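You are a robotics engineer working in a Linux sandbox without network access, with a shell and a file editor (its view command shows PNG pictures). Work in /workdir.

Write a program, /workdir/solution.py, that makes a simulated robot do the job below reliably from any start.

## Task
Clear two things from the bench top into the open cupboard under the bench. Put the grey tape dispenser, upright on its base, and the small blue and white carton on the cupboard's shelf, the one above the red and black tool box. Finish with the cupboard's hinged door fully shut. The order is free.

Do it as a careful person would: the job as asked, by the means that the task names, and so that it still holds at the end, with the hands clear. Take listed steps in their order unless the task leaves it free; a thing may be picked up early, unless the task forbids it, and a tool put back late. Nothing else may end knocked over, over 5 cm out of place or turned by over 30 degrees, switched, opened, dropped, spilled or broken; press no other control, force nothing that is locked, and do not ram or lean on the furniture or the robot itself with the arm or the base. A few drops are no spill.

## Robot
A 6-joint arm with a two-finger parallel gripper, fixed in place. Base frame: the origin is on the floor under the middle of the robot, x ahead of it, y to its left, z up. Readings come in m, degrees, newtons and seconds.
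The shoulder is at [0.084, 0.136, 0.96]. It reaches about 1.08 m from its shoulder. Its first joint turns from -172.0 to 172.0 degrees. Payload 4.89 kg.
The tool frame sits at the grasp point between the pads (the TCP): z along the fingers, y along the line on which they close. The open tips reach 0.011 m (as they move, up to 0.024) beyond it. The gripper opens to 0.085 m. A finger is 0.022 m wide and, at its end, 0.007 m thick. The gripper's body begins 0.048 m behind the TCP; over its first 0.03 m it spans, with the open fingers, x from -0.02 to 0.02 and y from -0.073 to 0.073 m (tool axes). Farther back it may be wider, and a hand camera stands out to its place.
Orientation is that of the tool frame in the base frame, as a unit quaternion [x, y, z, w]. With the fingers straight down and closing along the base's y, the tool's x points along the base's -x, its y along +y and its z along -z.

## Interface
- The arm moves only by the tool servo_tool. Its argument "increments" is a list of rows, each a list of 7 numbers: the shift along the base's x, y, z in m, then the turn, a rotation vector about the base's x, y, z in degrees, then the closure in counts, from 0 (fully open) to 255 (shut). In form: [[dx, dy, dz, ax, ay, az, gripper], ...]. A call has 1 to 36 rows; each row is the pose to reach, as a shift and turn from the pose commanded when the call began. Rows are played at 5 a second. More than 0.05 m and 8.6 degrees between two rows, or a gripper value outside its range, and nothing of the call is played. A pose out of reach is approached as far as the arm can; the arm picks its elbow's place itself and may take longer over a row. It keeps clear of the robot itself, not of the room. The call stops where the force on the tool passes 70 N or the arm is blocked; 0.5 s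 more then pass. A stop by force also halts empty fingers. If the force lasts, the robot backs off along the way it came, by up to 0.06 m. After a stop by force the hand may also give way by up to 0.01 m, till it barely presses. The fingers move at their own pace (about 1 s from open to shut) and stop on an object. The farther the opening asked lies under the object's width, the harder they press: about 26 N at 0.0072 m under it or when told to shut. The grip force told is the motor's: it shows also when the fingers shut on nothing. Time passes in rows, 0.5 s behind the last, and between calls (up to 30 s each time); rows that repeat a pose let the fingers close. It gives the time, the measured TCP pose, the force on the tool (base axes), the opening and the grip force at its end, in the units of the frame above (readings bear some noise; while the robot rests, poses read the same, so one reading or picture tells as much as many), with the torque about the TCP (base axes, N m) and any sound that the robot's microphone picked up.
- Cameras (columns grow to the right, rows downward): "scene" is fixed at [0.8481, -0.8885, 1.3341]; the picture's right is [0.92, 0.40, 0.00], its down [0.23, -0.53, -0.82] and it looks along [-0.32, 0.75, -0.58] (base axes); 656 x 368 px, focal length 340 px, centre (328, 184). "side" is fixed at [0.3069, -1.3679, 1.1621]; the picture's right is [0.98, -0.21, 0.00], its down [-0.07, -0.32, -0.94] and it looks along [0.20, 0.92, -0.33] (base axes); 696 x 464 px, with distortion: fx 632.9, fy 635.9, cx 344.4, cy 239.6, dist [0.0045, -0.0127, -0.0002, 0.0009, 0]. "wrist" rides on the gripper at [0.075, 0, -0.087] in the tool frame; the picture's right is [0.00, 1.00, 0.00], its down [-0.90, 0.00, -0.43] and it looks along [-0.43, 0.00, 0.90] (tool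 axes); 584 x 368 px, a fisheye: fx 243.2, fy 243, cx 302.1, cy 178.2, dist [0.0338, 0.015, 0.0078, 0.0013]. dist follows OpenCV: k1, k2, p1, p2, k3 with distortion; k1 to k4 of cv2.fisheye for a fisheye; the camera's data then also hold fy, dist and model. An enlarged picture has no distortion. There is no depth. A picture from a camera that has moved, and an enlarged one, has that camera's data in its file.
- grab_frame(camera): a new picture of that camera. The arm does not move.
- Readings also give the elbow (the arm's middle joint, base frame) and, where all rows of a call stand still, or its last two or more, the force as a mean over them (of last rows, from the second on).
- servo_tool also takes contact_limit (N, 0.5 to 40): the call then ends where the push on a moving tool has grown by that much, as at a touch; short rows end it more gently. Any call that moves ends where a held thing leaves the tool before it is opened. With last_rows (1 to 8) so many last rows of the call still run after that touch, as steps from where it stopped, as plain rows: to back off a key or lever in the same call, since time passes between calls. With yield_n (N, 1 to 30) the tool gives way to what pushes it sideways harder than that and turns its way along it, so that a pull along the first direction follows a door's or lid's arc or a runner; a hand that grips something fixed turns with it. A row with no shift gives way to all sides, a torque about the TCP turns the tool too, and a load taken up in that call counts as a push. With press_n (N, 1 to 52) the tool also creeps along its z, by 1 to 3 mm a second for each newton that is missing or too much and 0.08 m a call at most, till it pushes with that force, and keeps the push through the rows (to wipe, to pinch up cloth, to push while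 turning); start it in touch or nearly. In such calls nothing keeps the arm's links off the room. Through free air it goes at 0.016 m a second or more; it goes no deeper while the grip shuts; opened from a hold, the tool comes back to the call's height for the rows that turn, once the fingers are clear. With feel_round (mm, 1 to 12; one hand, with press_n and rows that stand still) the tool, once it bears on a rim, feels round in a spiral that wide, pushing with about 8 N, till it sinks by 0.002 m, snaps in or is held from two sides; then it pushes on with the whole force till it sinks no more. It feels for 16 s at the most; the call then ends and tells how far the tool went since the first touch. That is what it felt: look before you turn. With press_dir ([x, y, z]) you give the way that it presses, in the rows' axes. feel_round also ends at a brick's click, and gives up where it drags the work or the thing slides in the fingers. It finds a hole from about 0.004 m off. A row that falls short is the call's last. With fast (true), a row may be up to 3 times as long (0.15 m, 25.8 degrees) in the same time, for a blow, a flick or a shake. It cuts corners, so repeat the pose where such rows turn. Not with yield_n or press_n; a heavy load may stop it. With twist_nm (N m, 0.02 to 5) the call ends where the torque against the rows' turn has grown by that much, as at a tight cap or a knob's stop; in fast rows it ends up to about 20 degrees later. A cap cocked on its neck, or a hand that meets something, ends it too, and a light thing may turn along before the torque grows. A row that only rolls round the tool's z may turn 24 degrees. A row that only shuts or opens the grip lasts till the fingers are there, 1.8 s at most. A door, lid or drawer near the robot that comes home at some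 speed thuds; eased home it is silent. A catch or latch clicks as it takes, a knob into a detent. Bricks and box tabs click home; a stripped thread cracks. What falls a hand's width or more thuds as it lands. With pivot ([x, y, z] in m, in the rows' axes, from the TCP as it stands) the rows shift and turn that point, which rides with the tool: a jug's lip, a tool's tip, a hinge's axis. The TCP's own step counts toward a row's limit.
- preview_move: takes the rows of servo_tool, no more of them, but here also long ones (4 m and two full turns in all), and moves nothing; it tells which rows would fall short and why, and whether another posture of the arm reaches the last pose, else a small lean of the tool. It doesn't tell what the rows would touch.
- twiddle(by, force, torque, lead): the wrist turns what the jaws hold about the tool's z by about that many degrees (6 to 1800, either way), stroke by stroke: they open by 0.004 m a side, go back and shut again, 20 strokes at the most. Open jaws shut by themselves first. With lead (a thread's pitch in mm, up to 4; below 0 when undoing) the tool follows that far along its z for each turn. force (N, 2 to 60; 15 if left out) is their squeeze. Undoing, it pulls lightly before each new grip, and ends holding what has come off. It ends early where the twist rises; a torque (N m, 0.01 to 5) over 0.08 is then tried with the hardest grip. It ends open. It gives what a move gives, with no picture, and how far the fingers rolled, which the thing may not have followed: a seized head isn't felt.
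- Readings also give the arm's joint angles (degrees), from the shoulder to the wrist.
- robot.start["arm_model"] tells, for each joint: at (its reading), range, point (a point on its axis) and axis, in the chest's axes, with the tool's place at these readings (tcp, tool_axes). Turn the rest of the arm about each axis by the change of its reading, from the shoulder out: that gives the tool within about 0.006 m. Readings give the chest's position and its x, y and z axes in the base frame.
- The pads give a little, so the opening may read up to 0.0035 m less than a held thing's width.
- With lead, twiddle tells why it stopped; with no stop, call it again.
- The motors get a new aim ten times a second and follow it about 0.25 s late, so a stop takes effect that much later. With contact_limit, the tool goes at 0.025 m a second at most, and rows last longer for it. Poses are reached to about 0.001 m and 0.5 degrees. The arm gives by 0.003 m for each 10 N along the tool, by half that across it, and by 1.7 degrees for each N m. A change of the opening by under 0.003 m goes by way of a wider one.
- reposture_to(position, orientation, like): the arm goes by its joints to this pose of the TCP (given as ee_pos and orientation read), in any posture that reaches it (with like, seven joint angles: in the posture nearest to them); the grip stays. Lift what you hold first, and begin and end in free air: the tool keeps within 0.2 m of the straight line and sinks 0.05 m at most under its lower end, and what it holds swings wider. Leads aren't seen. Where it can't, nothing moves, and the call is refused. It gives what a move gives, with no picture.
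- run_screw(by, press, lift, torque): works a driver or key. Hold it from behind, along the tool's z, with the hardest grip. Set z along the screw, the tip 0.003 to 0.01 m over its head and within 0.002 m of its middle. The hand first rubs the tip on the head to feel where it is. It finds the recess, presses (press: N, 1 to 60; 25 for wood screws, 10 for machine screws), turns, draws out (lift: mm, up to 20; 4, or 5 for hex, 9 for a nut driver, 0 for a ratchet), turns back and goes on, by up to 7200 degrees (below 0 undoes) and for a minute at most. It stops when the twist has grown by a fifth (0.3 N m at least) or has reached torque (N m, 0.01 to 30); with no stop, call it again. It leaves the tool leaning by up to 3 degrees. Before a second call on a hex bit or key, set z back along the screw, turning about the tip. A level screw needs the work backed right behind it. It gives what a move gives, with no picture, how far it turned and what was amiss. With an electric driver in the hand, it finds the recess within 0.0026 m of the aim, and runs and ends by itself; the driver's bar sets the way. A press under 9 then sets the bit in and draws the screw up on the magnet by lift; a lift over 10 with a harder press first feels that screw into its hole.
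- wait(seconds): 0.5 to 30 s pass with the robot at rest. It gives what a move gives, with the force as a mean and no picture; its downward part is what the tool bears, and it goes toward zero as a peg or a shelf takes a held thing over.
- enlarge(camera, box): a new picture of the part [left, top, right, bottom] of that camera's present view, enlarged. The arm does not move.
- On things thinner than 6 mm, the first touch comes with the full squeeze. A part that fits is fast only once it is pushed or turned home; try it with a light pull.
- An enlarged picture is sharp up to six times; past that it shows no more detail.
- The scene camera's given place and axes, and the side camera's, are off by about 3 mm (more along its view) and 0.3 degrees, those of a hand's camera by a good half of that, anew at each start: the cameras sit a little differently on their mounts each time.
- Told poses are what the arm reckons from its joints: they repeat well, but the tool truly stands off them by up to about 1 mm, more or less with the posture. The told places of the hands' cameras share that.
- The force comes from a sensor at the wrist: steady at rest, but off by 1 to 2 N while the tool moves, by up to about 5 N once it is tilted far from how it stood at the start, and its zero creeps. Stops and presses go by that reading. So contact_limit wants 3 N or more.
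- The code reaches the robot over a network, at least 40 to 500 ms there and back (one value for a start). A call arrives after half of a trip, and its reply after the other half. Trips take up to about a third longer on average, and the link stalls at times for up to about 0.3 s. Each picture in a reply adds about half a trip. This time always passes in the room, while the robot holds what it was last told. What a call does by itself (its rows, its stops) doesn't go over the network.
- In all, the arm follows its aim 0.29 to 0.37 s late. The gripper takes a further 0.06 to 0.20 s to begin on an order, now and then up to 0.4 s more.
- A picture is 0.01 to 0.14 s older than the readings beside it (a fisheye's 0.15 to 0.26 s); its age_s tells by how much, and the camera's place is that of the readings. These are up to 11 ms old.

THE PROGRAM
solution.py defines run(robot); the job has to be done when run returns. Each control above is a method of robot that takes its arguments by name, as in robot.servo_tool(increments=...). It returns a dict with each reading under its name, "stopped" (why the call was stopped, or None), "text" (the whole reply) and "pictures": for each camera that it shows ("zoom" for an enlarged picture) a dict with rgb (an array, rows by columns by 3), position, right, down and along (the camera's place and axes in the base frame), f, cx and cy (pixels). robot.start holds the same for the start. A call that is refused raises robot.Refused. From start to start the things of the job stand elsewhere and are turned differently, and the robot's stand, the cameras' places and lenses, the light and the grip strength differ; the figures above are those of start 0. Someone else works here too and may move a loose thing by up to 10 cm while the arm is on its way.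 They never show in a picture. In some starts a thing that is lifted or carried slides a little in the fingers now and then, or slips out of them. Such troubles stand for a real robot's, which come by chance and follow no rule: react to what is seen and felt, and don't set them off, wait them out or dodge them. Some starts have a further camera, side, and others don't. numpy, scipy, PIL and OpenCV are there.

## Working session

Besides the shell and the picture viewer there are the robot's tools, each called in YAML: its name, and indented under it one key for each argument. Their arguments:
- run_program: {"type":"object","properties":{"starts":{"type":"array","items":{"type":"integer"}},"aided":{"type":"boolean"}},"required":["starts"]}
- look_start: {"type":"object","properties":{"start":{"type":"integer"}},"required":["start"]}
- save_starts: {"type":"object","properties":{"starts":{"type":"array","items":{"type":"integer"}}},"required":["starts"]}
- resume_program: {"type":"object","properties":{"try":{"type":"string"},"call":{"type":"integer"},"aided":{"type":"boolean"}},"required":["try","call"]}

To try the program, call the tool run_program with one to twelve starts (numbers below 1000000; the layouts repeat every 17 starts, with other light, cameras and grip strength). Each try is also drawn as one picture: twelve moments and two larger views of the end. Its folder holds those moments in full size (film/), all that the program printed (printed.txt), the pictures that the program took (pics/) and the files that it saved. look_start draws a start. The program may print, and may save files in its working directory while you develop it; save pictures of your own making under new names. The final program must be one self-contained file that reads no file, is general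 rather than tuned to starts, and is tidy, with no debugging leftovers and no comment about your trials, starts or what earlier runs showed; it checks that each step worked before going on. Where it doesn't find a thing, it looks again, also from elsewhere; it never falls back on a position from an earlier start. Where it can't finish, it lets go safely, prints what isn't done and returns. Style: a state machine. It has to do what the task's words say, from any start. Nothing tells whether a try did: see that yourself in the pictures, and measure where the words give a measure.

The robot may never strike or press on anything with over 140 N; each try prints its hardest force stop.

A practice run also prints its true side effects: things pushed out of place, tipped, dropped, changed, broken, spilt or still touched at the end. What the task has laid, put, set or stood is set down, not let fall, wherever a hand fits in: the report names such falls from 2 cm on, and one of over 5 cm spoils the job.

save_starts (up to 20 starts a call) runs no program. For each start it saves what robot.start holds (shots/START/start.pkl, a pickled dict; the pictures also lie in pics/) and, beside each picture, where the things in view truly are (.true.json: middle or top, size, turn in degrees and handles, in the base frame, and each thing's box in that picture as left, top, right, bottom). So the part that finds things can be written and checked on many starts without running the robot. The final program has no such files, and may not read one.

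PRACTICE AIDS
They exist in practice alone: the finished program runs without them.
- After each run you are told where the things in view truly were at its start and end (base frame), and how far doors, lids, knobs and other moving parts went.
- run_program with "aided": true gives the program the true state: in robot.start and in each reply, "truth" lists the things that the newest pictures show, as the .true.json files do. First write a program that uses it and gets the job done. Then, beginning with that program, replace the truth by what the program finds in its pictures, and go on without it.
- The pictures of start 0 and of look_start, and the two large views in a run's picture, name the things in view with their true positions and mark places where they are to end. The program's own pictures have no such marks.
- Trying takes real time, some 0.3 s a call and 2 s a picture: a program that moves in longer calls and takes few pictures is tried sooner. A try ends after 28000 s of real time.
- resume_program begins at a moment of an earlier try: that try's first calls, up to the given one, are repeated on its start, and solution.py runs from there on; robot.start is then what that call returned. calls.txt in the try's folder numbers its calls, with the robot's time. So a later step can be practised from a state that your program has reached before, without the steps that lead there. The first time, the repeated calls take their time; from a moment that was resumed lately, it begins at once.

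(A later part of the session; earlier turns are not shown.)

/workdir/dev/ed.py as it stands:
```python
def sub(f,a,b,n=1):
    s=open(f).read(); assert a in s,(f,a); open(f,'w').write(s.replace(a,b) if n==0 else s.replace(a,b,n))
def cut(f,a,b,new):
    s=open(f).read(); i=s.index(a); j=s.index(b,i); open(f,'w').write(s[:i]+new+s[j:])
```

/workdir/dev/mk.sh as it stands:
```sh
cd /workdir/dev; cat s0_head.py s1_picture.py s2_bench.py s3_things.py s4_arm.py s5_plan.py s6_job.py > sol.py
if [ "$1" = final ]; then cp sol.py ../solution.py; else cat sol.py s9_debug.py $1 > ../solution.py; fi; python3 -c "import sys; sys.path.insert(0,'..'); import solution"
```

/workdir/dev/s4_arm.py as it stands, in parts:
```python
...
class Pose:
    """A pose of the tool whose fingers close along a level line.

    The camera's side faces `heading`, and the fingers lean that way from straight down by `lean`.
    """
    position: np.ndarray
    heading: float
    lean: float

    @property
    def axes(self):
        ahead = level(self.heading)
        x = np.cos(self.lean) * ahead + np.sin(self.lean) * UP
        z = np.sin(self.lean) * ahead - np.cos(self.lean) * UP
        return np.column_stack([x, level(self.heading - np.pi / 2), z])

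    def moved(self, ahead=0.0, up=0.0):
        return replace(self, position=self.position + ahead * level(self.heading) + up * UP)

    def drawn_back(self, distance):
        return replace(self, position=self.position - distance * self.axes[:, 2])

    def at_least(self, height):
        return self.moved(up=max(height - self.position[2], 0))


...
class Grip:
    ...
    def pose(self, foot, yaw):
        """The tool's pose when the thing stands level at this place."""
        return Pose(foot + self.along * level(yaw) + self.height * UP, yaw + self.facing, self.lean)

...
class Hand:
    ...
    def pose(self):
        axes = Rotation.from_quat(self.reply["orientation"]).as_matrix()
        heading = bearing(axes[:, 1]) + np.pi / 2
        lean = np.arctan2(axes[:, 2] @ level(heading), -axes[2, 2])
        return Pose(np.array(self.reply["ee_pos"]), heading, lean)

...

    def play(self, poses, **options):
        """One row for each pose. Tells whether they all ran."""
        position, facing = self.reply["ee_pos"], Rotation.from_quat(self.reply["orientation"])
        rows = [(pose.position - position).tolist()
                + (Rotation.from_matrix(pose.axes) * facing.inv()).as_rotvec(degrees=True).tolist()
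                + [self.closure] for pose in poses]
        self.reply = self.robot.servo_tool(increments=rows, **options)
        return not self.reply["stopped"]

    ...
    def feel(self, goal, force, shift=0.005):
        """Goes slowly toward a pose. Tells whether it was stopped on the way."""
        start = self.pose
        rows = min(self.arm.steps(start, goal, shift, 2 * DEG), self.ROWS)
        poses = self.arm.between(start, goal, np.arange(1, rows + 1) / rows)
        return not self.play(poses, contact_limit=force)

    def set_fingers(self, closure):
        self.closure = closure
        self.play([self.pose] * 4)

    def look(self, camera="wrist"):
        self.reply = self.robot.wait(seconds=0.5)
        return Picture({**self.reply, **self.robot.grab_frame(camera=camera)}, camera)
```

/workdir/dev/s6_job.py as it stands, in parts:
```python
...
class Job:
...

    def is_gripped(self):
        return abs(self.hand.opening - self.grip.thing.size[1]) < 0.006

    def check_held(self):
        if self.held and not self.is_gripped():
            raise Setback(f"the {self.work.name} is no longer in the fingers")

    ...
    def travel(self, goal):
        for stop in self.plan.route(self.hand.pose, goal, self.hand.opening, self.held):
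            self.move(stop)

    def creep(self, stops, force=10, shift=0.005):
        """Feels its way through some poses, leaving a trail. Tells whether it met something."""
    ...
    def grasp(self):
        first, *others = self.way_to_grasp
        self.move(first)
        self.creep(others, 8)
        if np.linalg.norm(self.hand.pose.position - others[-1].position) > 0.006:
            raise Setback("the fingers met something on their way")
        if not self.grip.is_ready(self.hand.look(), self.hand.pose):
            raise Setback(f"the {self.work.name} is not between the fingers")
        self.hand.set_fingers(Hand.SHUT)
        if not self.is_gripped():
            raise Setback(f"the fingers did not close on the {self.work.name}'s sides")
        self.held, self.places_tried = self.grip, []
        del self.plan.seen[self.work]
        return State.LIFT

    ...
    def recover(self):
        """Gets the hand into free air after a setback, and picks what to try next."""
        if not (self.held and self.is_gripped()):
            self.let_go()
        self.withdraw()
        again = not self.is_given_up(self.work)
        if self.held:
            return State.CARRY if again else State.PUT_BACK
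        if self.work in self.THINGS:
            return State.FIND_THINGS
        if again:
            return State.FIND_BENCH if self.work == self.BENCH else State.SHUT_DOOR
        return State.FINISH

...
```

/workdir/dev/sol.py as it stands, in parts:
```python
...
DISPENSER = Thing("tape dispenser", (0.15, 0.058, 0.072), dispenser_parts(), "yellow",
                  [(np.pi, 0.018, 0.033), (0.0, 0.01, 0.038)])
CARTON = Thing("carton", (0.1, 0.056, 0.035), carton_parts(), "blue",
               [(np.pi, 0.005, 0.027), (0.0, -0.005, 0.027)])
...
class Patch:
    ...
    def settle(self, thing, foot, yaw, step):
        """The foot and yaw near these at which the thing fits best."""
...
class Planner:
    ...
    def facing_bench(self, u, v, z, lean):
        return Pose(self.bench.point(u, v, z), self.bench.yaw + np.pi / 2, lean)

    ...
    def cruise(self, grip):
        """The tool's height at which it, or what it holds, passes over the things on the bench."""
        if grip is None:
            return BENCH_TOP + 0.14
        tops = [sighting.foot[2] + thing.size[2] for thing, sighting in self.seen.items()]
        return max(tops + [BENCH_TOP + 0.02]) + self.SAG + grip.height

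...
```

run_program:
  starts: [1,5,6,7,8,13,15,16]
  aided: true

```text
start 1: the program ran to its end; ended at 287 s after 101 calls; force stops 0; side effects: none; picture: runs/010_start1/film.png
truly, at the start (base frame, m): tape dispenser middle [0.558, 0.371, 0.796], turned -143.0 degrees; bench cupboard shelf top [0.894, 0.152, 0.408], turned -45.0 degrees; spare parts carton middle [0.411, 0.554, 0.777], turned 39.0 degrees; bench cupboard door middle [0.732, -0.337, 0.408], turned to 90.0 degrees (shut 0.0, open 110.0)
truly, at the end (base frame, m): tape dispenser middle [0.898, 0.056, 0.444], turned -135.0 degrees; spare parts carton middle [0.792, 0.163, 0.425], turned 45.0 degrees; bench cupboard door middle [0.745, 0.003, 0.408], turned to -0.0 degrees (shut 0.0, open 110.0); charging cable middle [0.746, 0.232, 0.763]
truly, parts that move: bench cupboard door turns from 0 (shut) to 110 (open) degrees: 90 at the start, -0 to 90 on the way, -0 at the end; warming plate key slides from 0 (shut) to 2 (open) mm: -0 at the start, -0 to -0 on the way, -0 at the end; tool box lid turns from 0 (shut) to 105 (open) degrees: -0 at the start, -0 to -0 on the way, -0 at the end; left tool box catch turns from 0 (shut) to 100 (open) degrees: 0 at the start, 0 to 0 on the way, 0 at the end; pedal bin lid turns from 0 (shut) to 94 (open) degrees: -0 at the start, -0 to -0 on the way, -0 at the end
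LIFT: the tape dispenser is no longer in the fingers
Done.

start 5: the program ran to its end; ended at 248 s after 85 calls; force stops 0; side effects: none; picture: runs/010_start5/film.png
truly, at the start (base frame, m): tape dispenser middle [0.612, 0.363, 0.796], turned -133.0 degrees; bench cupboard shelf top [0.894, 0.152, 0.408], turned -45.0 degrees; spare parts carton middle [0.287, 0.573, 0.777], turned -64.0 degrees; bench cupboard door middle [0.732, -0.337, 0.408], turned to 90.0 degrees (shut 0.0, open 110.0); spare battery middle [0.618, 0.605, 0.763], turned -45.0 degrees; spare battery middle [0.664, 0.559, 0.763], turned -45.0 degrees; spare battery middle [0.71, 0.513, 0.763], turned -45.0 degrees
truly, at the end (base frame, m): tape dispenser middle [0.901, 0.059, 0.444], turned -135.0 degrees; spare parts carton middle [0.793, 0.165, 0.425], turned -135.0 degrees; bench cupboard door middle [0.745, 0.004, 0.408], turned to -0.0 degrees (shut 0.0, open 110.0); charging cable middle [0.746, 0.232, 0.763]
truly, parts that move: bench cupboard door turns from 0 (shut) to 110 (open) degrees: 90 at the start, -0 to 90 on the way, -0 at the end; warming plate key slides from 0 (shut) to 2 (open) mm: -0 at the start, -0 to -0 on the way, -0 at the end; tool box lid turns from 0 (shut) to 105 (open) degrees: -0 at the start, -0 to -0 on the way, -0 at the end; left tool box catch turns from 0 (shut) to 100 (open) degrees: 0 at the start, 0 to 0 on the way, 0 at the end; pedal bin lid turns from 0 (shut) to 94 (open) degrees: -0 at the start, -0 to -0 on the way, -0 at the end
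Done.

start 6: the program ran to its end; ended at 260 s after 103 calls; force stops 0; side effects: none; picture: runs/010_start6/film.png
truly, at the start (base frame, m): tape dispenser middle [0.622, 0.384, 0.796], turned -114.0 degrees; bench cupboard shelf top [0.93, 0.117, 0.408], turned -45.0 degrees; spare parts carton middle [0.438, 0.577, 0.777], turned -44.0 degrees; bench cupboard door middle [0.767, -0.373, 0.408], turned to 90.0 degrees (shut 0.0, open 110.0); charging plug middle [0.745, 0.278, 0.763], turned -45.0 degrees; charging cable middle [0.781, 0.197, 0.763]; phone with a flat battery middle [0.785, 0.417, 0.764], turned 135.0 degrees; spare battery middle [0.746, 0.477, 0.763], turned -45.0 degrees; spare battery middle [0.7, 0.523, 0.763], turned -45.0 degrees; spare battery middle [0.654, 0.569, 0.763], turned -45.0 degrees
truly, at the end (base frame, m): tape dispenser middle [0.936, 0.021, 0.444], turned -135.0 degrees; bench cupboard shelf top [0.93, 0.117, 0.408], turned -45.0 degrees; spare parts carton middle [0.831, 0.128, 0.425], turned -135.0 degrees; bench cupboard door middle [0.78, -0.032, 0.408], turned to -0.0 degrees (shut 0.0, open 110.0); charging cable middle [0.781, 0.197, 0.763]
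truly, parts that move: bench cupboard door turns from 0 (shut) to 110 (open) degrees: 90 at the start, -0 to 90 on the way, -0 at the end; warming plate key slides from 0 (shut) to 2 (open) mm: -0 at the start, -0 to -0 on the way, -0 at the end; right tool box catch turns from 0 (shut) to 100 (open) degrees: 0 at the start, 0 to 0 on the way, 0 at the end; tool box lid turns from 0 (shut) to 105 (open) degrees: -0 at the start, -0 to -0 on the way, -0 at the end; left tool box catch turns from 0 (shut) to 100 (open) degrees: 0 at the start, 0 to 0 on the way, 0 at the end; pedal bin lid turns from 0 (shut) to 94 (open) degrees: -0 at the start, -0 to -0 on the way, -0 at the end
CARRY: the carton is no longer in the fingers
Done.

start 7: the program ran to its end; ended at 266 s after 86 calls; force stops 0; side effects: none; picture: runs/010_start7/film.png
truly, at the start (base frame, m): tape dispenser middle [0.423, 0.358, 0.796], turned 128.0 degrees; spare parts carton middle [0.436, 0.538, 0.777], turned -22.0 degrees; bench cupboard door middle [0.732, -0.337, 0.408], turned to 90.0 degrees (shut 0.0, open 110.0); spare battery middle [0.619, 0.605, 0.763], turned -45.0 degrees; spare battery middle [0.665, 0.559, 0.763], turned -45.0 degrees; spare battery middle [0.711, 0.513, 0.763], turned -45.0 degrees; charging plug middle [0.709, 0.313, 0.763], turned -45.0 degrees
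truly, at the end (base frame, m): tape dispenser middle [0.902, 0.059, 0.444], turned -135.0 degrees; spare parts carton middle [0.795, 0.164, 0.425], turned -134.0 degrees; bench cupboard door middle [0.745, 0.003, 0.408], turned to -0.0 degrees (shut 0.0, open 110.0); charging cable middle [0.746, 0.232, 0.763]
truly, parts that move: bench cupboard door turns from 0 (shut) to 110 (open) degrees: 90 at the start, -0 to 90 on the way, -0 at the end; warming plate key slides from 0 (shut) to 2 (open) mm: -0 at the start, -0 to -0 on the way, -0 at the end; right tool box catch turns from 0 (shut) to 100 (open) degrees: 0 at the start, 0 to 0 on the way, 0 at the end; tool box lid turns from 0 (shut) to 105 (open) degrees: -0 at the start, -0 to -0 on the way, -0 at the end; left tool box catch turns from 0 (shut) to 100 (open) degrees: 0 at the start, 0 to 0 on the way, 0 at the end; pedal bin lid turns from 0 (shut) to 94 (open) degrees: -0 at the start, -0 to -0 on the way, -0 at the end
Done.

start 8: the program ran to its end; ended at 271 s after 88 calls; force stops 0; side effects: none; picture: runs/010_start8/film.png
truly, at the start (base frame, m): tape dispenser middle [0.523, 0.512, 0.796], turned -97.0 degrees; spare parts carton middle [0.351, 0.598, 0.777], turned -173.0 degrees; bench cupboard door middle [0.767, -0.302, 0.408], turned to 90.0 degrees (shut 0.0, open 110.0); charging cable middle [0.781, 0.267, 0.763]; charging plug middle [0.745, 0.349, 0.763], turned -45.0 degrees
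truly, at the end (base frame, m): tape dispenser middle [0.937, 0.09, 0.444], turned -135.0 degrees; spare parts carton middle [0.831, 0.198, 0.425], turned -135.0 degrees; bench cupboard door middle [0.78, 0.039, 0.408], turned to -0.0 degrees (shut 0.0, open 110.0); charging cable middle [0.781, 0.267, 0.763]
truly, parts that move: bench cupboard door turns from 0 (shut) to 110 (open) degrees: 90 at the start, -0 to 90 on the way, -0 at the end; warming plate key slides from 0 (shut) to 2 (open) mm: -0 at the start, -0 to -0 on the way, -0 at the end; tool box lid turns from 0 (shut) to 105 (open) degrees: -0 at the start, -0 to -0 on the way, -0 at the end; pedal bin lid turns from 0 (shut) to 94 (open) degrees: -0 at the start, -0 to -0 on the way, -0 at the end
Done.

start 13: the program ran to its end; ended at 349 s after 121 calls; force stops 0; side effects: none; picture: runs/010_start13/film.png
truly, at the start (base frame, m): tape dispenser middle [0.6, 0.313, 0.796], turned -133.0 degrees; bench cupboard shelf top [0.859, 0.117, 0.408], turned -45.0 degrees; spare parts carton middle [0.468, 0.542, 0.777], turned 119.0 degrees; bench cupboard door middle [0.697, -0.372, 0.408], turned to 90.0 degrees (shut 0.0, open 110.0); charging cable middle [0.71, 0.197, 0.763]
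truly, at the end (base frame, m): tape dispenser middle [0.863, 0.017, 0.444], turned -135.0 degrees; spare parts carton middle [0.76, 0.126, 0.425], turned -135.0 degrees; bench cupboard door middle [0.709, -0.032, 0.408], turned to -0.0 degrees (shut 0.0, open 110.0); charging cable middle [0.71, 0.197, 0.763]
truly, parts that move: bench cupboard door turns from 0 (shut) to 110 (open) degrees: 90 at the start, -0 to 90 on the way, -0 at the end; warming plate key slides from 0 (shut) to 2 (open) mm: -0 at the start, -0 to -0 on the way, -0 at the end; right tool box catch turns from 0 (shut) to 100 (open) degrees: 0 at the start, 0 to 0 on the way, 0 at the end; tool box lid turns from 0 (shut) to 105 (open) degrees: -0 at the start, -0 to -0 on the way, -0 at the end; left tool box catch turns from 0 (shut) to 100 (open) degrees: 0 at the start, 0 to 0 on the way, 0 at the end; pedal bin lid turns from 0 (shut) to 94 (open) degrees: -0 at the start, -0 to -0 on the way, -0 at the end
CARRY: the tape dispenser is no longer in the fingers
CARRY: the carton is no longer in the fingers
Done.

start 15: the program ran to its end; ended at 301 s after 111 calls; force stops 0; side effects: none; picture: runs/010_start15/film.png
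truly, at the start (base frame, m): tape dispenser middle [0.197, 0.649, 0.796], turned 102.0 degrees; bench cupboard shelf top [0.575, 0.74, 0.408], turned 0.0 degrees; spare parts carton middle [0.019, 0.719, 0.777], turned 33.0 degrees; bench cupboard door middle [0.806, 0.279, 0.408], turned to 90.0 degrees (shut 0.0, open 110.0); charging plug middle [0.33, 0.723, 0.763], turned 0.0 degrees; charging cable middle [0.413, 0.691, 0.763]; phone with a flat battery middle [0.26, 0.85, 0.764], turned 180.0 degrees; spare battery middle [0.19, 0.865, 0.763], turned 0.0 degrees; spare battery middle [0.125, 0.865, 0.763], turned 0.0 degrees
truly, at the end (base frame, m): tape dispenser middle [0.645, 0.677, 0.444], turned -90.0 degrees; spare parts carton middle [0.495, 0.674, 0.425], turned -90.0 degrees; bench cupboard door middle [0.574, 0.529, 0.408], turned to -0.0 degrees (shut 0.0, open 110.0); charging cable middle [0.413, 0.691, 0.763]
truly, parts that move: bench cupboard door turns from 0 (shut) to 110 (open) degrees: 90 at the start, -0 to 90 on the way, -0 at the end; warming plate key slides from 0 (shut) to 2 (open) mm: -0 at the start, -0 to -0 on the way, -0 at the end; tool box lid turns from 0 (shut) to 105 (open) degrees: -0 at the start, -0 to -0 on the way, -0 at the end; pedal bin lid turns from 0 (shut) to 94 (open) degrees: -0 at the start, -0 to -0 on the way, -0 at the end
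LIFT: the tape dispenser is no longer in the fingers
RECOVER: the fingers did not open
Done.

start 16: the program ran to its end; ended at 299 s after 107 calls; force stops 0; side effects: none; picture: runs/010_start16/film.png
truly, at the start (base frame, m): tape dispenser middle [0.48, 0.442, 0.796], turned -142.0 degrees; bench cupboard shelf top [0.859, 0.188, 0.408], turned -45.0 degrees; spare parts carton middle [0.319, 0.542, 0.777], turned -48.0 degrees; bench cupboard door middle [0.697, -0.302, 0.408], turned to 90.0 degrees (shut 0.0, open 110.0); spare battery middle [0.583, 0.64, 0.763], turned -45.0 degrees; spare battery middle [0.629, 0.594, 0.763], turned -45.0 degrees; spare battery middle [0.675, 0.548, 0.763], turned -45.0 degrees; charging plug middle [0.674, 0.349, 0.763], turned -45.0 degrees; phone with a flat battery middle [0.714, 0.488, 0.764], turned 135.0 degrees; charging cable middle [0.71, 0.268, 0.763]
truly, at the end (base frame, m): tape dispenser middle [0.863, 0.095, 0.444], turned 45.0 degrees; bench cupboard shelf top [0.859, 0.188, 0.408], turned -45.0 degrees; spare parts carton middle [0.755, 0.2, 0.425], turned -135.0 degrees; bench cupboard door middle [0.709, 0.039, 0.408], turned to -0.0 degrees (shut 0.0, open 110.0); charging cable middle [0.71, 0.268, 0.763]
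truly, parts that move: bench cupboard door turns from 0 (shut) to 110 (open) degrees: 90 at the start, -0 to 90 on the way, -0 at the end; warming plate key slides from 0 (shut) to 2 (open) mm: -0 at the start, -0 to -0 on the way, -0 at the end; right tool box catch turns from 0 (shut) to 100 (open) degrees: 0 at the start, 0 to 0 on the way, 0 at the end; tool box lid turns from 0 (shut) to 105 (open) degrees: -0 at the start, -0 to -0 on the way, -0 at the end; left tool box catch turns from 0 (shut) to 100 (open) degrees: 0 at the start, 0 to 0 on the way, 0 at the end; pedal bin lid turns from 0 (shut) to 94 (open) degrees: -0 at the start, -0 to -0 on the way, -0 at the end
CARRY: the carton is no longer in the fingers
Done.
```

```bash
cd /workdir/runs && for f in 010_start*/log.txt; do if grep -q '!!' $f; then echo "== $f"; grep -B6 -A6 '!!' $f | cut -c1-230; fi; done
```

```text
== 010_start1/log.txt
  18 t46.2 r20 8 [0.542 0.361 0.793] F[-2.3, -0.4, 1.1] w0.0852 g0.1    <tape rel [19 -2  3] tilt 0 yaw -1 z 0.76>
  20 pic#6  <tape rel [19 -2  3] tilt 0 yaw -1 z 0.76>
   = is_ready True
  21 t49.6 r4  [0.542 0.362 0.794] F[-2.9, -0.3, 1.9] w0.058 g32.2    <tape rel [19  0  2] tilt 0 yaw -0 z 0.76>
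LIFT
  22 t52.5 r9  [0.542 0.362 0.858] F[-1.5, -0.1, 0.5] w0.0 g24.8 stopped in row 9: the held thing left the tool; the commande   <tape rel [ 16  -1 -62] tilt 0 yaw 0 z 0.76>
!! Setback('the tape dispenser is no longer in the fingers')
RECOVER
  23 t54.0 r4  [0.542 0.362 0.858] F[-1.8, -0.1, 0.6] w0.0852 g0.0    <tape rel [ 16  -1 -62] tilt 0 yaw 0 z 0.76>
FIND_THINGS
  24 t55.3 r3  [0.542 0.362 0.9  ] F[-1.5, -0.5, 0.6] w0.0852 g0.2   
  25 t57.6 r8  [0.446 0.388 1.04 ] F[-1.0, 0.1, 0.9] w0.0852 g0.0   
  27 pic#7 
== 010_start13/log.txt
   = is_ready True
  26 t62.8 r4  [0.512 0.343 0.793] F[2.4, -1.6, 1.0] w0.0595 g33.7    <tape rel [18  0  3] tilt 0 yaw -1 z 0.76>
LIFT
  27 t65.4 r9  [0.511 0.342 0.859] F[1.1, -0.6, 1.8] w0.055 g1.6    <tape rel [ 17   0 -63] tilt 0 yaw -0 z 0.76>
CARRY
  28 t66.5 r20  [0.511 0.342 0.858] F[1.3, -1.1, 1.6] w0.0 g25.1 stopped in row 2: the held thing left the tool; the commande   <tape rel [ 17   0 -62] tilt 0 yaw -1 z 0.76>
!! Setback('the tape dispenser is no longer in the fingers')
RECOVER
  29 t68.1 r4  [0.511 0.342 0.858] F[1.8, -1.2, 1.3] w0.0848 g0.4    <tape rel [ 17   0 -62] tilt 0 yaw -1 z 0.76>
FIND_THINGS
  30 t69.6 r3  [0.511 0.342 0.901] F[1.8, -1.1, 1.2] w0.0848 g0.1   
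  31 t72.0 r8  [0.41  0.353 1.04 ] F[0.7, -0.8, 1.1] w0.0848 g0.0   
  33 pic#8 
--
   = is_ready True
  70 t179.3 r4  [0.464 0.546 0.788] F[0.0, 1.8, 2.4] w0.0547 g33.1    <spar rel [  6   0 -11] tilt 0 yaw 0 z 0.76>
LIFT
  71 t181.7 r8  [0.464 0.546 0.836] F[0.2, 1.8, -2.3] w0.0547 g33.5    <spar rel [  6   0 -10] tilt 0 yaw 0 z 0.809>
CARRY
  72 t184.6 r31  [0.488 0.497 0.836] F[0.1, 2.4, -0.9] w0.0 g27.7 stopped in row 11: the held thing left the tool; the command   <spar rel [-31 -12 -59] tilt 0 yaw 17 z 0.76>
!! Setback('the carton is no longer in the fingers')
RECOVER
  73 t186.3 r4  [0.487 0.498 0.836] F[0.1, 2.2, -1.5] w0.0851 g0.1    <spar rel [-30 -11 -58] tilt 0 yaw 17 z 0.76>
FIND_THINGS
  74 t188.2 r5  [0.488 0.498 0.9  ] F[-0.2, 2.9, -1.9] w0.0851 g0.1   
  75 t195.0 r30  [0.449 0.425 0.97 ] F[0.9, 0.1, -0.6] w0.0851 g0.1   
  76 t201.9 r30  [0.41  0.352 1.04 ] F[0.6, -0.8, 1.2] w0.0851 g0.1   
== 010_start15/log.txt
  26 t63.6 r21 8 [0.25  0.648 0.793] F[0.3, -2.5, -2.8] w0.0851 g0.1    <tape rel [19 -1  3] tilt 0 yaw 1 z 0.76>
  28 pic#7  <tape rel [19 -1  3] tilt 0 yaw 1 z 0.76>
   = is_ready True
  29 t66.9 r4  [0.25  0.648 0.793] F[-0.4, -1.9, -2.2] w0.0585 g37.4    <tape rel [19  0  3] tilt 0 yaw -1 z 0.76>
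LIFT
  30 t69.4 r9  [0.25  0.649 0.859] F[0.3, -2.8, -3.3] w0.0512 g2.2    <tape rel [ 13  -4 -63] tilt 0 yaw 2 z 0.76>
!! Setback('the tape dispenser is no longer in the fingers')
RECOVER
  31 t70.9 r4  [0.251 0.649 0.858] F[-0.3, -2.7, -2.2] w0.0736 g0.1    <tape rel [ 13  -4 -62] tilt 0 yaw 2 z 0.76>
!! Setback('the fingers did not open')
RECOVER
  32 t72.4 r4  [0.251 0.649 0.858] F[-0.2, -2.6, -2.8] w0.0851 g0.0    <tape rel [ 13  -4 -62] tilt 0 yaw 2 z 0.76>
FIND_THINGS
  33 t73.7 r3  [0.251 0.649 0.901] F[0.5, -2.4, -3.3] w0.0851 g0.1   
  34 t79.6 r26  [0.155 0.62  0.97 ] F[1.5, 1.5, 0.5] w0.0851 g0.1   
  35 t85.5 r26  [0.059 0.59  1.04 ] F[0.9, 1.2, 1.0] w0.0851 g0.1   
== 010_start16/log.txt
   = is_ready True
  56 t151.3 r4  [0.321 0.541 0.788] F[-0.5, -0.2, 2.3] w0.0551 g21.5    <spar rel [  3   0 -11] tilt 0 yaw -1 z 0.76>
LIFT
  57 t153.9 r8  [0.321 0.54  0.836] F[-0.2, -0.1, -1.7] w0.0551 g22.3    <spar rel [  3   0 -10] tilt 1 yaw -1 z 0.808>
CARRY
  58 t158.0 r30  [0.509 0.334 0.837] F[1.5, -2.2, -0.3] w0.0 g18.1 stopped in row 17: the held thing left the tool; the command   <spar [0.425, 0.428, 0.777] yaw -76.0 tilt 0>
!! Setback('the carton is no longer in the fingers')
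RECOVER
  59 t159.8 r4  [0.507 0.335 0.837] F[1.0, -0.9, -0.4] w0.0853 g0.1   
FIND_THINGS
  60 t161.7 r5  [0.507 0.336 0.9  ] F[1.0, -1.3, -1.0] w0.0853 g0.1   
  61 t164.8 r11  [0.445 0.389 1.039] F[1.2, -0.7, 0.5] w0.0853 g0.0   
  63 pic#12 
== 010_start6/log.txt
   = is_ready True
  55 t127.4 r4  [0.49  0.62  0.788] F[-3.4, 2.5, -0.5] w0.0553 g29.1    <spar rel [  7   0 -10] tilt 0 yaw -0 z 0.76>
LIFT
  56 t129.7 r8  [0.49  0.62  0.837] F[-2.7, 2.3, -3.0] w0.0553 g28.4    <spar rel [  7   0 -10] tilt 1 yaw -0 z 0.809>
CARRY
  57 t134.1 r35  [0.632 0.338 0.837] F[-1.5, -0.1, 1.1] w0.0 g23.6 stopped in row 19: the held thing left the tool; the command   <spar [0.576, 0.45, 0.777] yaw -73.0 tilt 0>
!! Setback('the carton is no longer in the fingers')
RECOVER
  58 t135.6 r4  [0.631 0.34  0.838] F[-1.7, 0.4, -0.1] w0.0852 g0.2   
FIND_THINGS
  59 t137.3 r5  [0.631 0.34  0.9  ] F[-2.0, 1.3, -0.2] w0.0852 g0.1   
  60 t140.4 r12  [0.455 0.389 1.04 ] F[0.2, -0.2, 0.5] w0.0852 g0.1   
  62 pic#12 
```

```bash
cd /workdir/dev && python3 - <<'E'
from ed import *
sub('s4_arm.py','''        self.play([self.pose] * 4)''','''        self.play([self.pose] * 8)''')
sub('s4_arm.py','''    def play(self, poses''','''    @property
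    def is_holding(self):
        return self.opening > 0.005 and self.reply["gripper_force"] > 5

    def play(self, poses''')
sub('s4_arm.py','''    def look(self, camera="wrist"):
        self.reply = self.robot.wait(seconds=0.5)
''','''    def settle(self, seconds):
        self.reply = self.robot.wait(seconds=seconds)

    def look(self, camera="wrist"):
        self.settle(0.5)
''')
cut('s6_job.py','    def is_gripped','    def check_held','')
sub('s6_job.py','if self.held and not self.is_gripped():','if self.held and not self.hand.is_holding:')
sub('s6_job.py','        if not self.is_gripped():','        if not self.hand.is_holding or abs(self.hand.opening - self.work.size[1]) > 0.006:')
sub('s6_job.py','''        if not (self.held and self.is_gripped()):
''','''        self.hand.settle(1.0)
        if not (self.held and self.hand.is_holding):
''')
E
cat > p4.py <<'E'

# practice-only: open the fingers once at a chosen place to exercise the recovery
_DROPS={'mouth':0,'edge':0}
_sd=Job.set_down
def _set_down(self):
    if self.work is DISPENSER and not _DROPS['mouth']:
        _DROPS['mouth']=1
        self.creep([self.way_to_place[-1].moved(-0.075,0.045)])
        self.hand.set_fingers(0); self.hand.closure=255; self.hand.feel(self.hand.pose.moved(.012,-.004),10); self.check_held()
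    return _sd(self)
Job.set_down=_set_down
_ca=Job.carry
def _carry(self):
    if self.work is CARTON and not _DROPS['edge']:
        _DROPS['edge']=1
        self.travel(self.plan.facing_bench(-0.28,0.01,self.plan.cruise(self.held),self.held.lean))
        self.hand.set_fingers(0); self.hand.set_fingers(255); self.check_held()
    return _ca(self)
Job.carry=_carry
E
bash mk.sh p4.py
```

```text
(no output)
```

run_program:
  starts: [2,3,10]
  aided: true

```text
start 2: the program ran to its end; ended at 160 s after 65 calls; force stops 0; side effects: tape dispenser is still touched; picture: runs/011_start2/film.png
truly, at the start (base frame, m): tape dispenser middle [0.658, 0.414, 0.796], turned 64.0 degrees; bench cupboard shelf top [0.965, 0.152, 0.408], turned -45.0 degrees; spare parts carton middle [0.529, 0.621, 0.777], turned -6.0 degrees; bench cupboard door middle [0.803, -0.337, 0.408], turned to 90.0 degrees (shut 0.0, open 110.0); charging cable middle [0.816, 0.232, 0.763]
truly, at the end (base frame, m): tape dispenser middle [0.654, 0.407, 0.796], turned 63.0 degrees; bench cupboard shelf top [0.965, 0.152, 0.408], turned -45.0 degrees; spare parts carton middle [0.529, 0.621, 0.777], turned -6.0 degrees; bench cupboard door middle [0.803, -0.337, 0.408], turned to 90.0 degrees (shut 0.0, open 110.0); spare battery middle [0.781, 0.513, 0.763], turned -45.0 degrees; spare battery middle [0.735, 0.559, 0.763], turned -45.0 degrees; phone with a flat battery middle [0.82, 0.453, 0.764], turned 135.0 degrees; charging plug middle [0.78, 0.314, 0.763], turned -45.0 degrees; spare battery middle [0.689, 0.605, 0.763], turned -45.0 degrees; charging cable middle [0.816, 0.232, 0.763]; screen warming plate middle [1.025, 0.432, 0.797], turned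 -45.0 degrees; warming plate key middle [1.025, 0.333, 0.788], slid to -0.0 (shut 0.0, open 0.002); bamboo spudger middle [0.846, 0.769, 0.761], turned -151.0 degrees; bench charger middle [0.99, 0.198, 0.777], turned -45.0 degrees; bundle of black leads middle [0.847, 0.802, 0.766], turned -65.0 degrees
truly, parts that move: bench cupboard door turns from 0 (shut) to 110 (open) degrees: 90 at the start, 90 to 90 on the way, 90 at the end; warming plate key slides from 0 (shut) to 2 (open) mm: -0 at the start, -0 to -0 on the way, -0 at the end; right tool box catch turns from 0 (shut) to 100 (open) degrees: 0 at the start, 0 to 0 on the way, 0 at the end; tool box lid turns from 0 (shut) to 105 (open) degrees: -0 at the start, -0 to -0 on the way, -0 at the end; left tool box catch turns from 0 (shut) to 100 (open) degrees: 0 at the start, 0 to 0 on the way, 0 at the end
SET_DOWN: something is in the way in the cupboard
SET_DOWN: something is in the way in the cupboard
SET_DOWN: something is in the way in the cupboard
SET_DOWN: something is in the way in the cupboard
SET_DOWN: something is in the way in the cupboard
PUT_BACK: the tape dispenser was not felt to come to rest
PUT_BACK: the tape dispenser was not felt to come to rest
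PUT_BACK: the tape dispenser was not felt to come to rest
Not done: the tape dispenser is not seen standing on the shelf; the carton is not seen standing on the shelf; the tape dispenser could not be set down anywhere; the door is not known to be shut

start 3: the program ran to its end; ended at 189 s after 67 calls; force stops 0; side effects: tape dispenser is still touched; picture: runs/011_start3/film.png
truly, at the start (base frame, m): tape dispenser middle [0.623, 0.347, 0.796], turned 128.0 degrees; bench cupboard shelf top [0.894, 0.081, 0.408], turned -45.0 degrees; spare parts carton middle [0.303, 0.434, 0.777], turned 71.0 degrees; bench cupboard door middle [0.732, -0.408, 0.408], turned to 90.0 degrees (shut 0.0, open 110.0); charging plug middle [0.709, 0.243, 0.763], turned -45.0 degrees; charging cable middle [0.746, 0.161, 0.763]; spare battery middle [0.665, 0.488, 0.763], turned -45.0 degrees; spare battery middle [0.619, 0.534, 0.763], turned -45.0 degrees; spare battery middle [0.711, 0.442, 0.763], turned -45.0 degrees; phone with a flat battery middle [0.75, 0.382, 0.764], turned 135.0 degrees
truly, at the end (base frame, m): tape dispenser middle [0.615, 0.359, 0.796], turned 128.0 degrees; bench cupboard shelf top [0.894, 0.081, 0.408], turned -45.0 degrees; spare parts carton middle [0.303, 0.434, 0.777], turned 71.0 degrees; bench cupboard door middle [0.732, -0.408, 0.408], turned to 90.0 degrees (shut 0.0, open 110.0); spare battery middle [0.711, 0.442, 0.763], turned -45.0 degrees; spare battery middle [0.665, 0.488, 0.763], turned -45.0 degrees; phone with a flat battery middle [0.75, 0.382, 0.764], turned 135.0 degrees; charging plug middle [0.709, 0.243, 0.763], turned -45.0 degrees; spare battery middle [0.619, 0.534, 0.763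], turned -45.0 degrees; charging cable middle [0.746, 0.161, 0.763]; screen warming plate middle [0.955, 0.361, 0.797], turned -45.0 degrees; warming plate key middle [0.955, 0.262, 0.788], slid to -0.0 (shut 0.0, open 0.002); bamboo spudger middle [0.775, 0.698, 0.761], turned -151.0 degrees; bench charger middle [0.919, 0.127, 0.777], turned -45.0 degrees; bundle of black leads middle [0.777, 0.731, 0.766], turned -65.0 degrees
truly, parts that move: bench cupboard door turns from 0 (shut) to 110 (open) degrees: 90 at the start, 90 to 90 on the way, 90 at the end; warming plate key slides from 0 (shut) to 2 (open) mm: -0 at the start, -0 to -0 on the way, -0 at the end; tool box lid turns from 0 (shut) to 105 (open) degrees: -0 at the start, -0 to -0 on the way, -0 at the end
SET_DOWN: something is in the way in the cupboard
SET_DOWN: something is in the way in the cupboard
SET_DOWN: something is in the way in the cupboard
SET_DOWN: something is in the way in the cupboard
SET_DOWN: something is in the way in the cupboard
PUT_BACK: the tape dispenser was not felt to come to rest
PUT_BACK: the tape dispenser was not felt to come to rest
PUT_BACK: the tape dispenser was not felt to come to rest
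Not done: the tape dispenser is not seen standing on the shelf; the carton is not seen standing on the shelf; the tape dispenser could not be set down anywhere; the door is not known to be shut

start 10: the program ran to its end; ended at 194 s after 71 calls; force stops 0; side effects: tape dispenser is still touched; picture: runs/011_start10/film.png
truly, at the start (base frame, m): tape dispenser middle [0.183, 0.514, 0.796], turned 79.0 degrees; bench cupboard shelf top [0.525, 0.69, 0.408], turned 0.0 degrees; spare parts carton middle [0.079, 0.669, 0.777], turned -66.0 degrees; bench cupboard door middle [0.756, 0.229, 0.408], turned to 90.0 degrees (shut 0.0, open 110.0)
truly, at the end (base frame, m): tape dispenser middle [0.19, 0.587, 0.796], turned 78.0 degrees; bench cupboard shelf top [0.525, 0.69, 0.408], turned 0.0 degrees; spare parts carton middle [0.079, 0.669, 0.777], turned -66.0 degrees; bench cupboard door middle [0.756, 0.229, 0.408], turned to 90.0 degrees (shut 0.0, open 110.0); charging plug middle [0.28, 0.673, 0.763], turned 0.0 degrees; charging cable middle [0.363, 0.641, 0.763]; phone with a flat battery middle [0.21, 0.8, 0.764], turned 180.0 degrees; spare battery middle [0.14, 0.815, 0.763], turned 0.0 degrees; spare battery middle [0.075, 0.815, 0.763], turned 0.0 degrees; spare battery middle [0.01, 0.815, 0.763], turned 0.0 degrees; bench charger middle [0.51, 0.74, 0.777], turned 0.0 degrees; warming plate key middle [0.44, 0.86, 0.788], slid to -0.0 (shut 0.0, open 0.002); screen warming plate middle [0.37, 0.93, 0.797], turned 0.0 degrees
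truly, parts that move: bench cupboard door turns from 0 (shut) to 110 (open) degrees: 90 at the start, 90 to 90 on the way, 90 at the end; warming plate key slides from 0 (shut) to 2 (open) mm: -0 at the start, -0 to -0 on the way, -0 at the end; right tool box catch turns from 0 (shut) to 100 (open) degrees: 0 at the start, 0 to 0 on the way, 0 at the end; tool box lid turns from 0 (shut) to 105 (open) degrees: -0 at the start, -0 to -0 on the way, -0 at the end; left tool box catch turns from 0 (shut) to 100 (open) degrees: 0 at the start, 0 to 0 on the way, 0 at the end
SET_DOWN: something is in the way in the cupboard
SET_DOWN: something is in the way in the cupboard
SET_DOWN: something is in the way in the cupboard
SET_DOWN: something is in the way in the cupboard
SET_DOWN: something is in the way in the cupboard
PUT_BACK: the tape dispenser was not felt to come to rest
PUT_BACK: the tape dispenser was not felt to come to rest
PUT_BACK: the tape dispenser was not felt to come to rest
Not done: the tape dispenser is not seen standing on the shelf; the carton is not seen standing on the shelf; the tape dispenser could not be set down anywhere; the door is not known to be shut
```

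```bash
cd /workdir/runs && sed -n '/^GRASP/,$p' 011_start3/log.txt | cut -c1-210 | (head -32; echo ...; tail -24)
```

```text
GRASP
  19 t52.6 r3  [0.57  0.416 0.866] F[-0.6, -1.8, -1.2] w0.0852 g0.0   
  20 t57.2 r20 8 [0.612 0.363 0.792] F[-0.1, -2.7, -1.3] w0.0852 g0.1    <tape rel [19 -1  4] tilt 0 yaw 0 z 0.76>
  22 pic#6  <tape rel [19 -1  4] tilt 0 yaw 0 z 0.76>
   = is_ready True
  23 t60.7 r8  [0.612 0.363 0.793] F[-0.5, 0.2, -1.7] w0.058 g40.9    <tape rel [19  0  3] tilt 0 yaw 0 z 0.76>
LIFT
  24 t63.2 r9  [0.613 0.362 0.858] F[-0.4, -2.1, -7.4] w0.058 g40.6    <tape rel [20  0  3] tilt 0 yaw 0 z 0.825>
CARRY
  25 t70.5 r33  [0.677 0.188 0.858] F[-1.4, 0.6, -6.8] w0.058 g40.3    <tape rel [19  0  3] tilt 0 yaw 0 z 0.825>
  26 t77.7 r33  [0.742 0.011 0.858] F[0.7, 0.4, -6.3] w0.058 g40.2    <tape rel [20  0  2] tilt 0 yaw -0 z 0.823>
  27 t81.2 r14  [ 0.665 -0.194  0.858] F[0.2, 0.3, -6.4] w0.058 g40.4    <tape rel [19  0  2] tilt 1 yaw -0 z 0.823>
  28 t85.4 r18  [ 0.665 -0.192  0.538] F[0.1, -0.4, -6.0] w0.058 g39.9    <tape rel [19 -1  2] tilt 0 yaw 0 z 0.503>
  29 t87.9 r9  [ 0.789 -0.125  0.516] F[-0.1, -0.1, -6.1] w0.058 g39.9    <tape rel [19  0  2] tilt 1 yaw -0 z 0.482>
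  30 t91.5 r15 10 [ 0.836 -0.079  0.486] F[0.1, -0.1, -6.4] w0.058 g39.6    <tape rel [19  0  2] tilt 1 yaw -0 z 0.451>
  31 t94.2 r8  [ 0.836 -0.079  0.486] F[1.1, 0.0, -0.1] w0.0852 g0.0    <tape rel [ 16  -1 -42] tilt 0 yaw 0 z 0.408>
  32 t95.5 r3 10 [ 0.845 -0.071  0.482] F[1.6, -1.8, 0.0] w0.0189 g22.0    <tape rel [  4   0 -38] tilt 0 yaw 0 z 0.408>
SET_DOWN
  33 t96.6 r3 10 [ 0.849 -0.066  0.482] F[3.6, 4.0, 3.9] w0.0189 g41.5 stopped in row 3: the force on the tool changed by as much a   <tape rel [  5   0 -38] tilt 0 yaw -0 z 0.408>
!! Setback('something is in the way in the cupboard')
RECOVER
  35 t99.4 r3  [ 0.845 -0.07   0.482] F[3.1, 5.1, 3.1] w0.0189 g41.1    <tape rel [  4   0 -38] tilt 0 yaw -0 z 0.408>
  36 t102.3 r11  [ 0.788 -0.127  0.515] F[0.6, -0.1, -5.9] w0.0189 g40.7    <tape rel [  4   0 -38] tilt 0 yaw -0 z 0.441>
CARRY
  37 t105.1 r11  [ 0.684 -0.019  0.516] F[0.8, -0.6, -6.5] w0.0189 g40.9    <tape rel [  4   0 -38] tilt 0 yaw -0 z 0.442>
SET_DOWN
  38 t109.7 r20 10 [0.739 0.037 0.482] F[-1.4, -1.1, -0.7] w0.0189 g40.6 stopped in row 20: the force on the tool changed by as much    <tape rel [  4   0 -38] tilt 0 yaw 0 z 0.408>
!! Setback('something is in the way in the cupboard')
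RECOVER
  40 t114.1 r11  [ 0.684 -0.018  0.515] F[1.1, -0.1, -5.7] w0.0189 g41.0    <tape rel [  4   0 -38] tilt 1 yaw 1 z 0.44>
CARRY
  41 t116.5 r9  [ 0.789 -0.124  0.516] F[-0.1, 0.1, -6.1] w0.0189 g40.4    <tape rel [  4  -1 -38] tilt 0 yaw -0 z 0.442>
...
```

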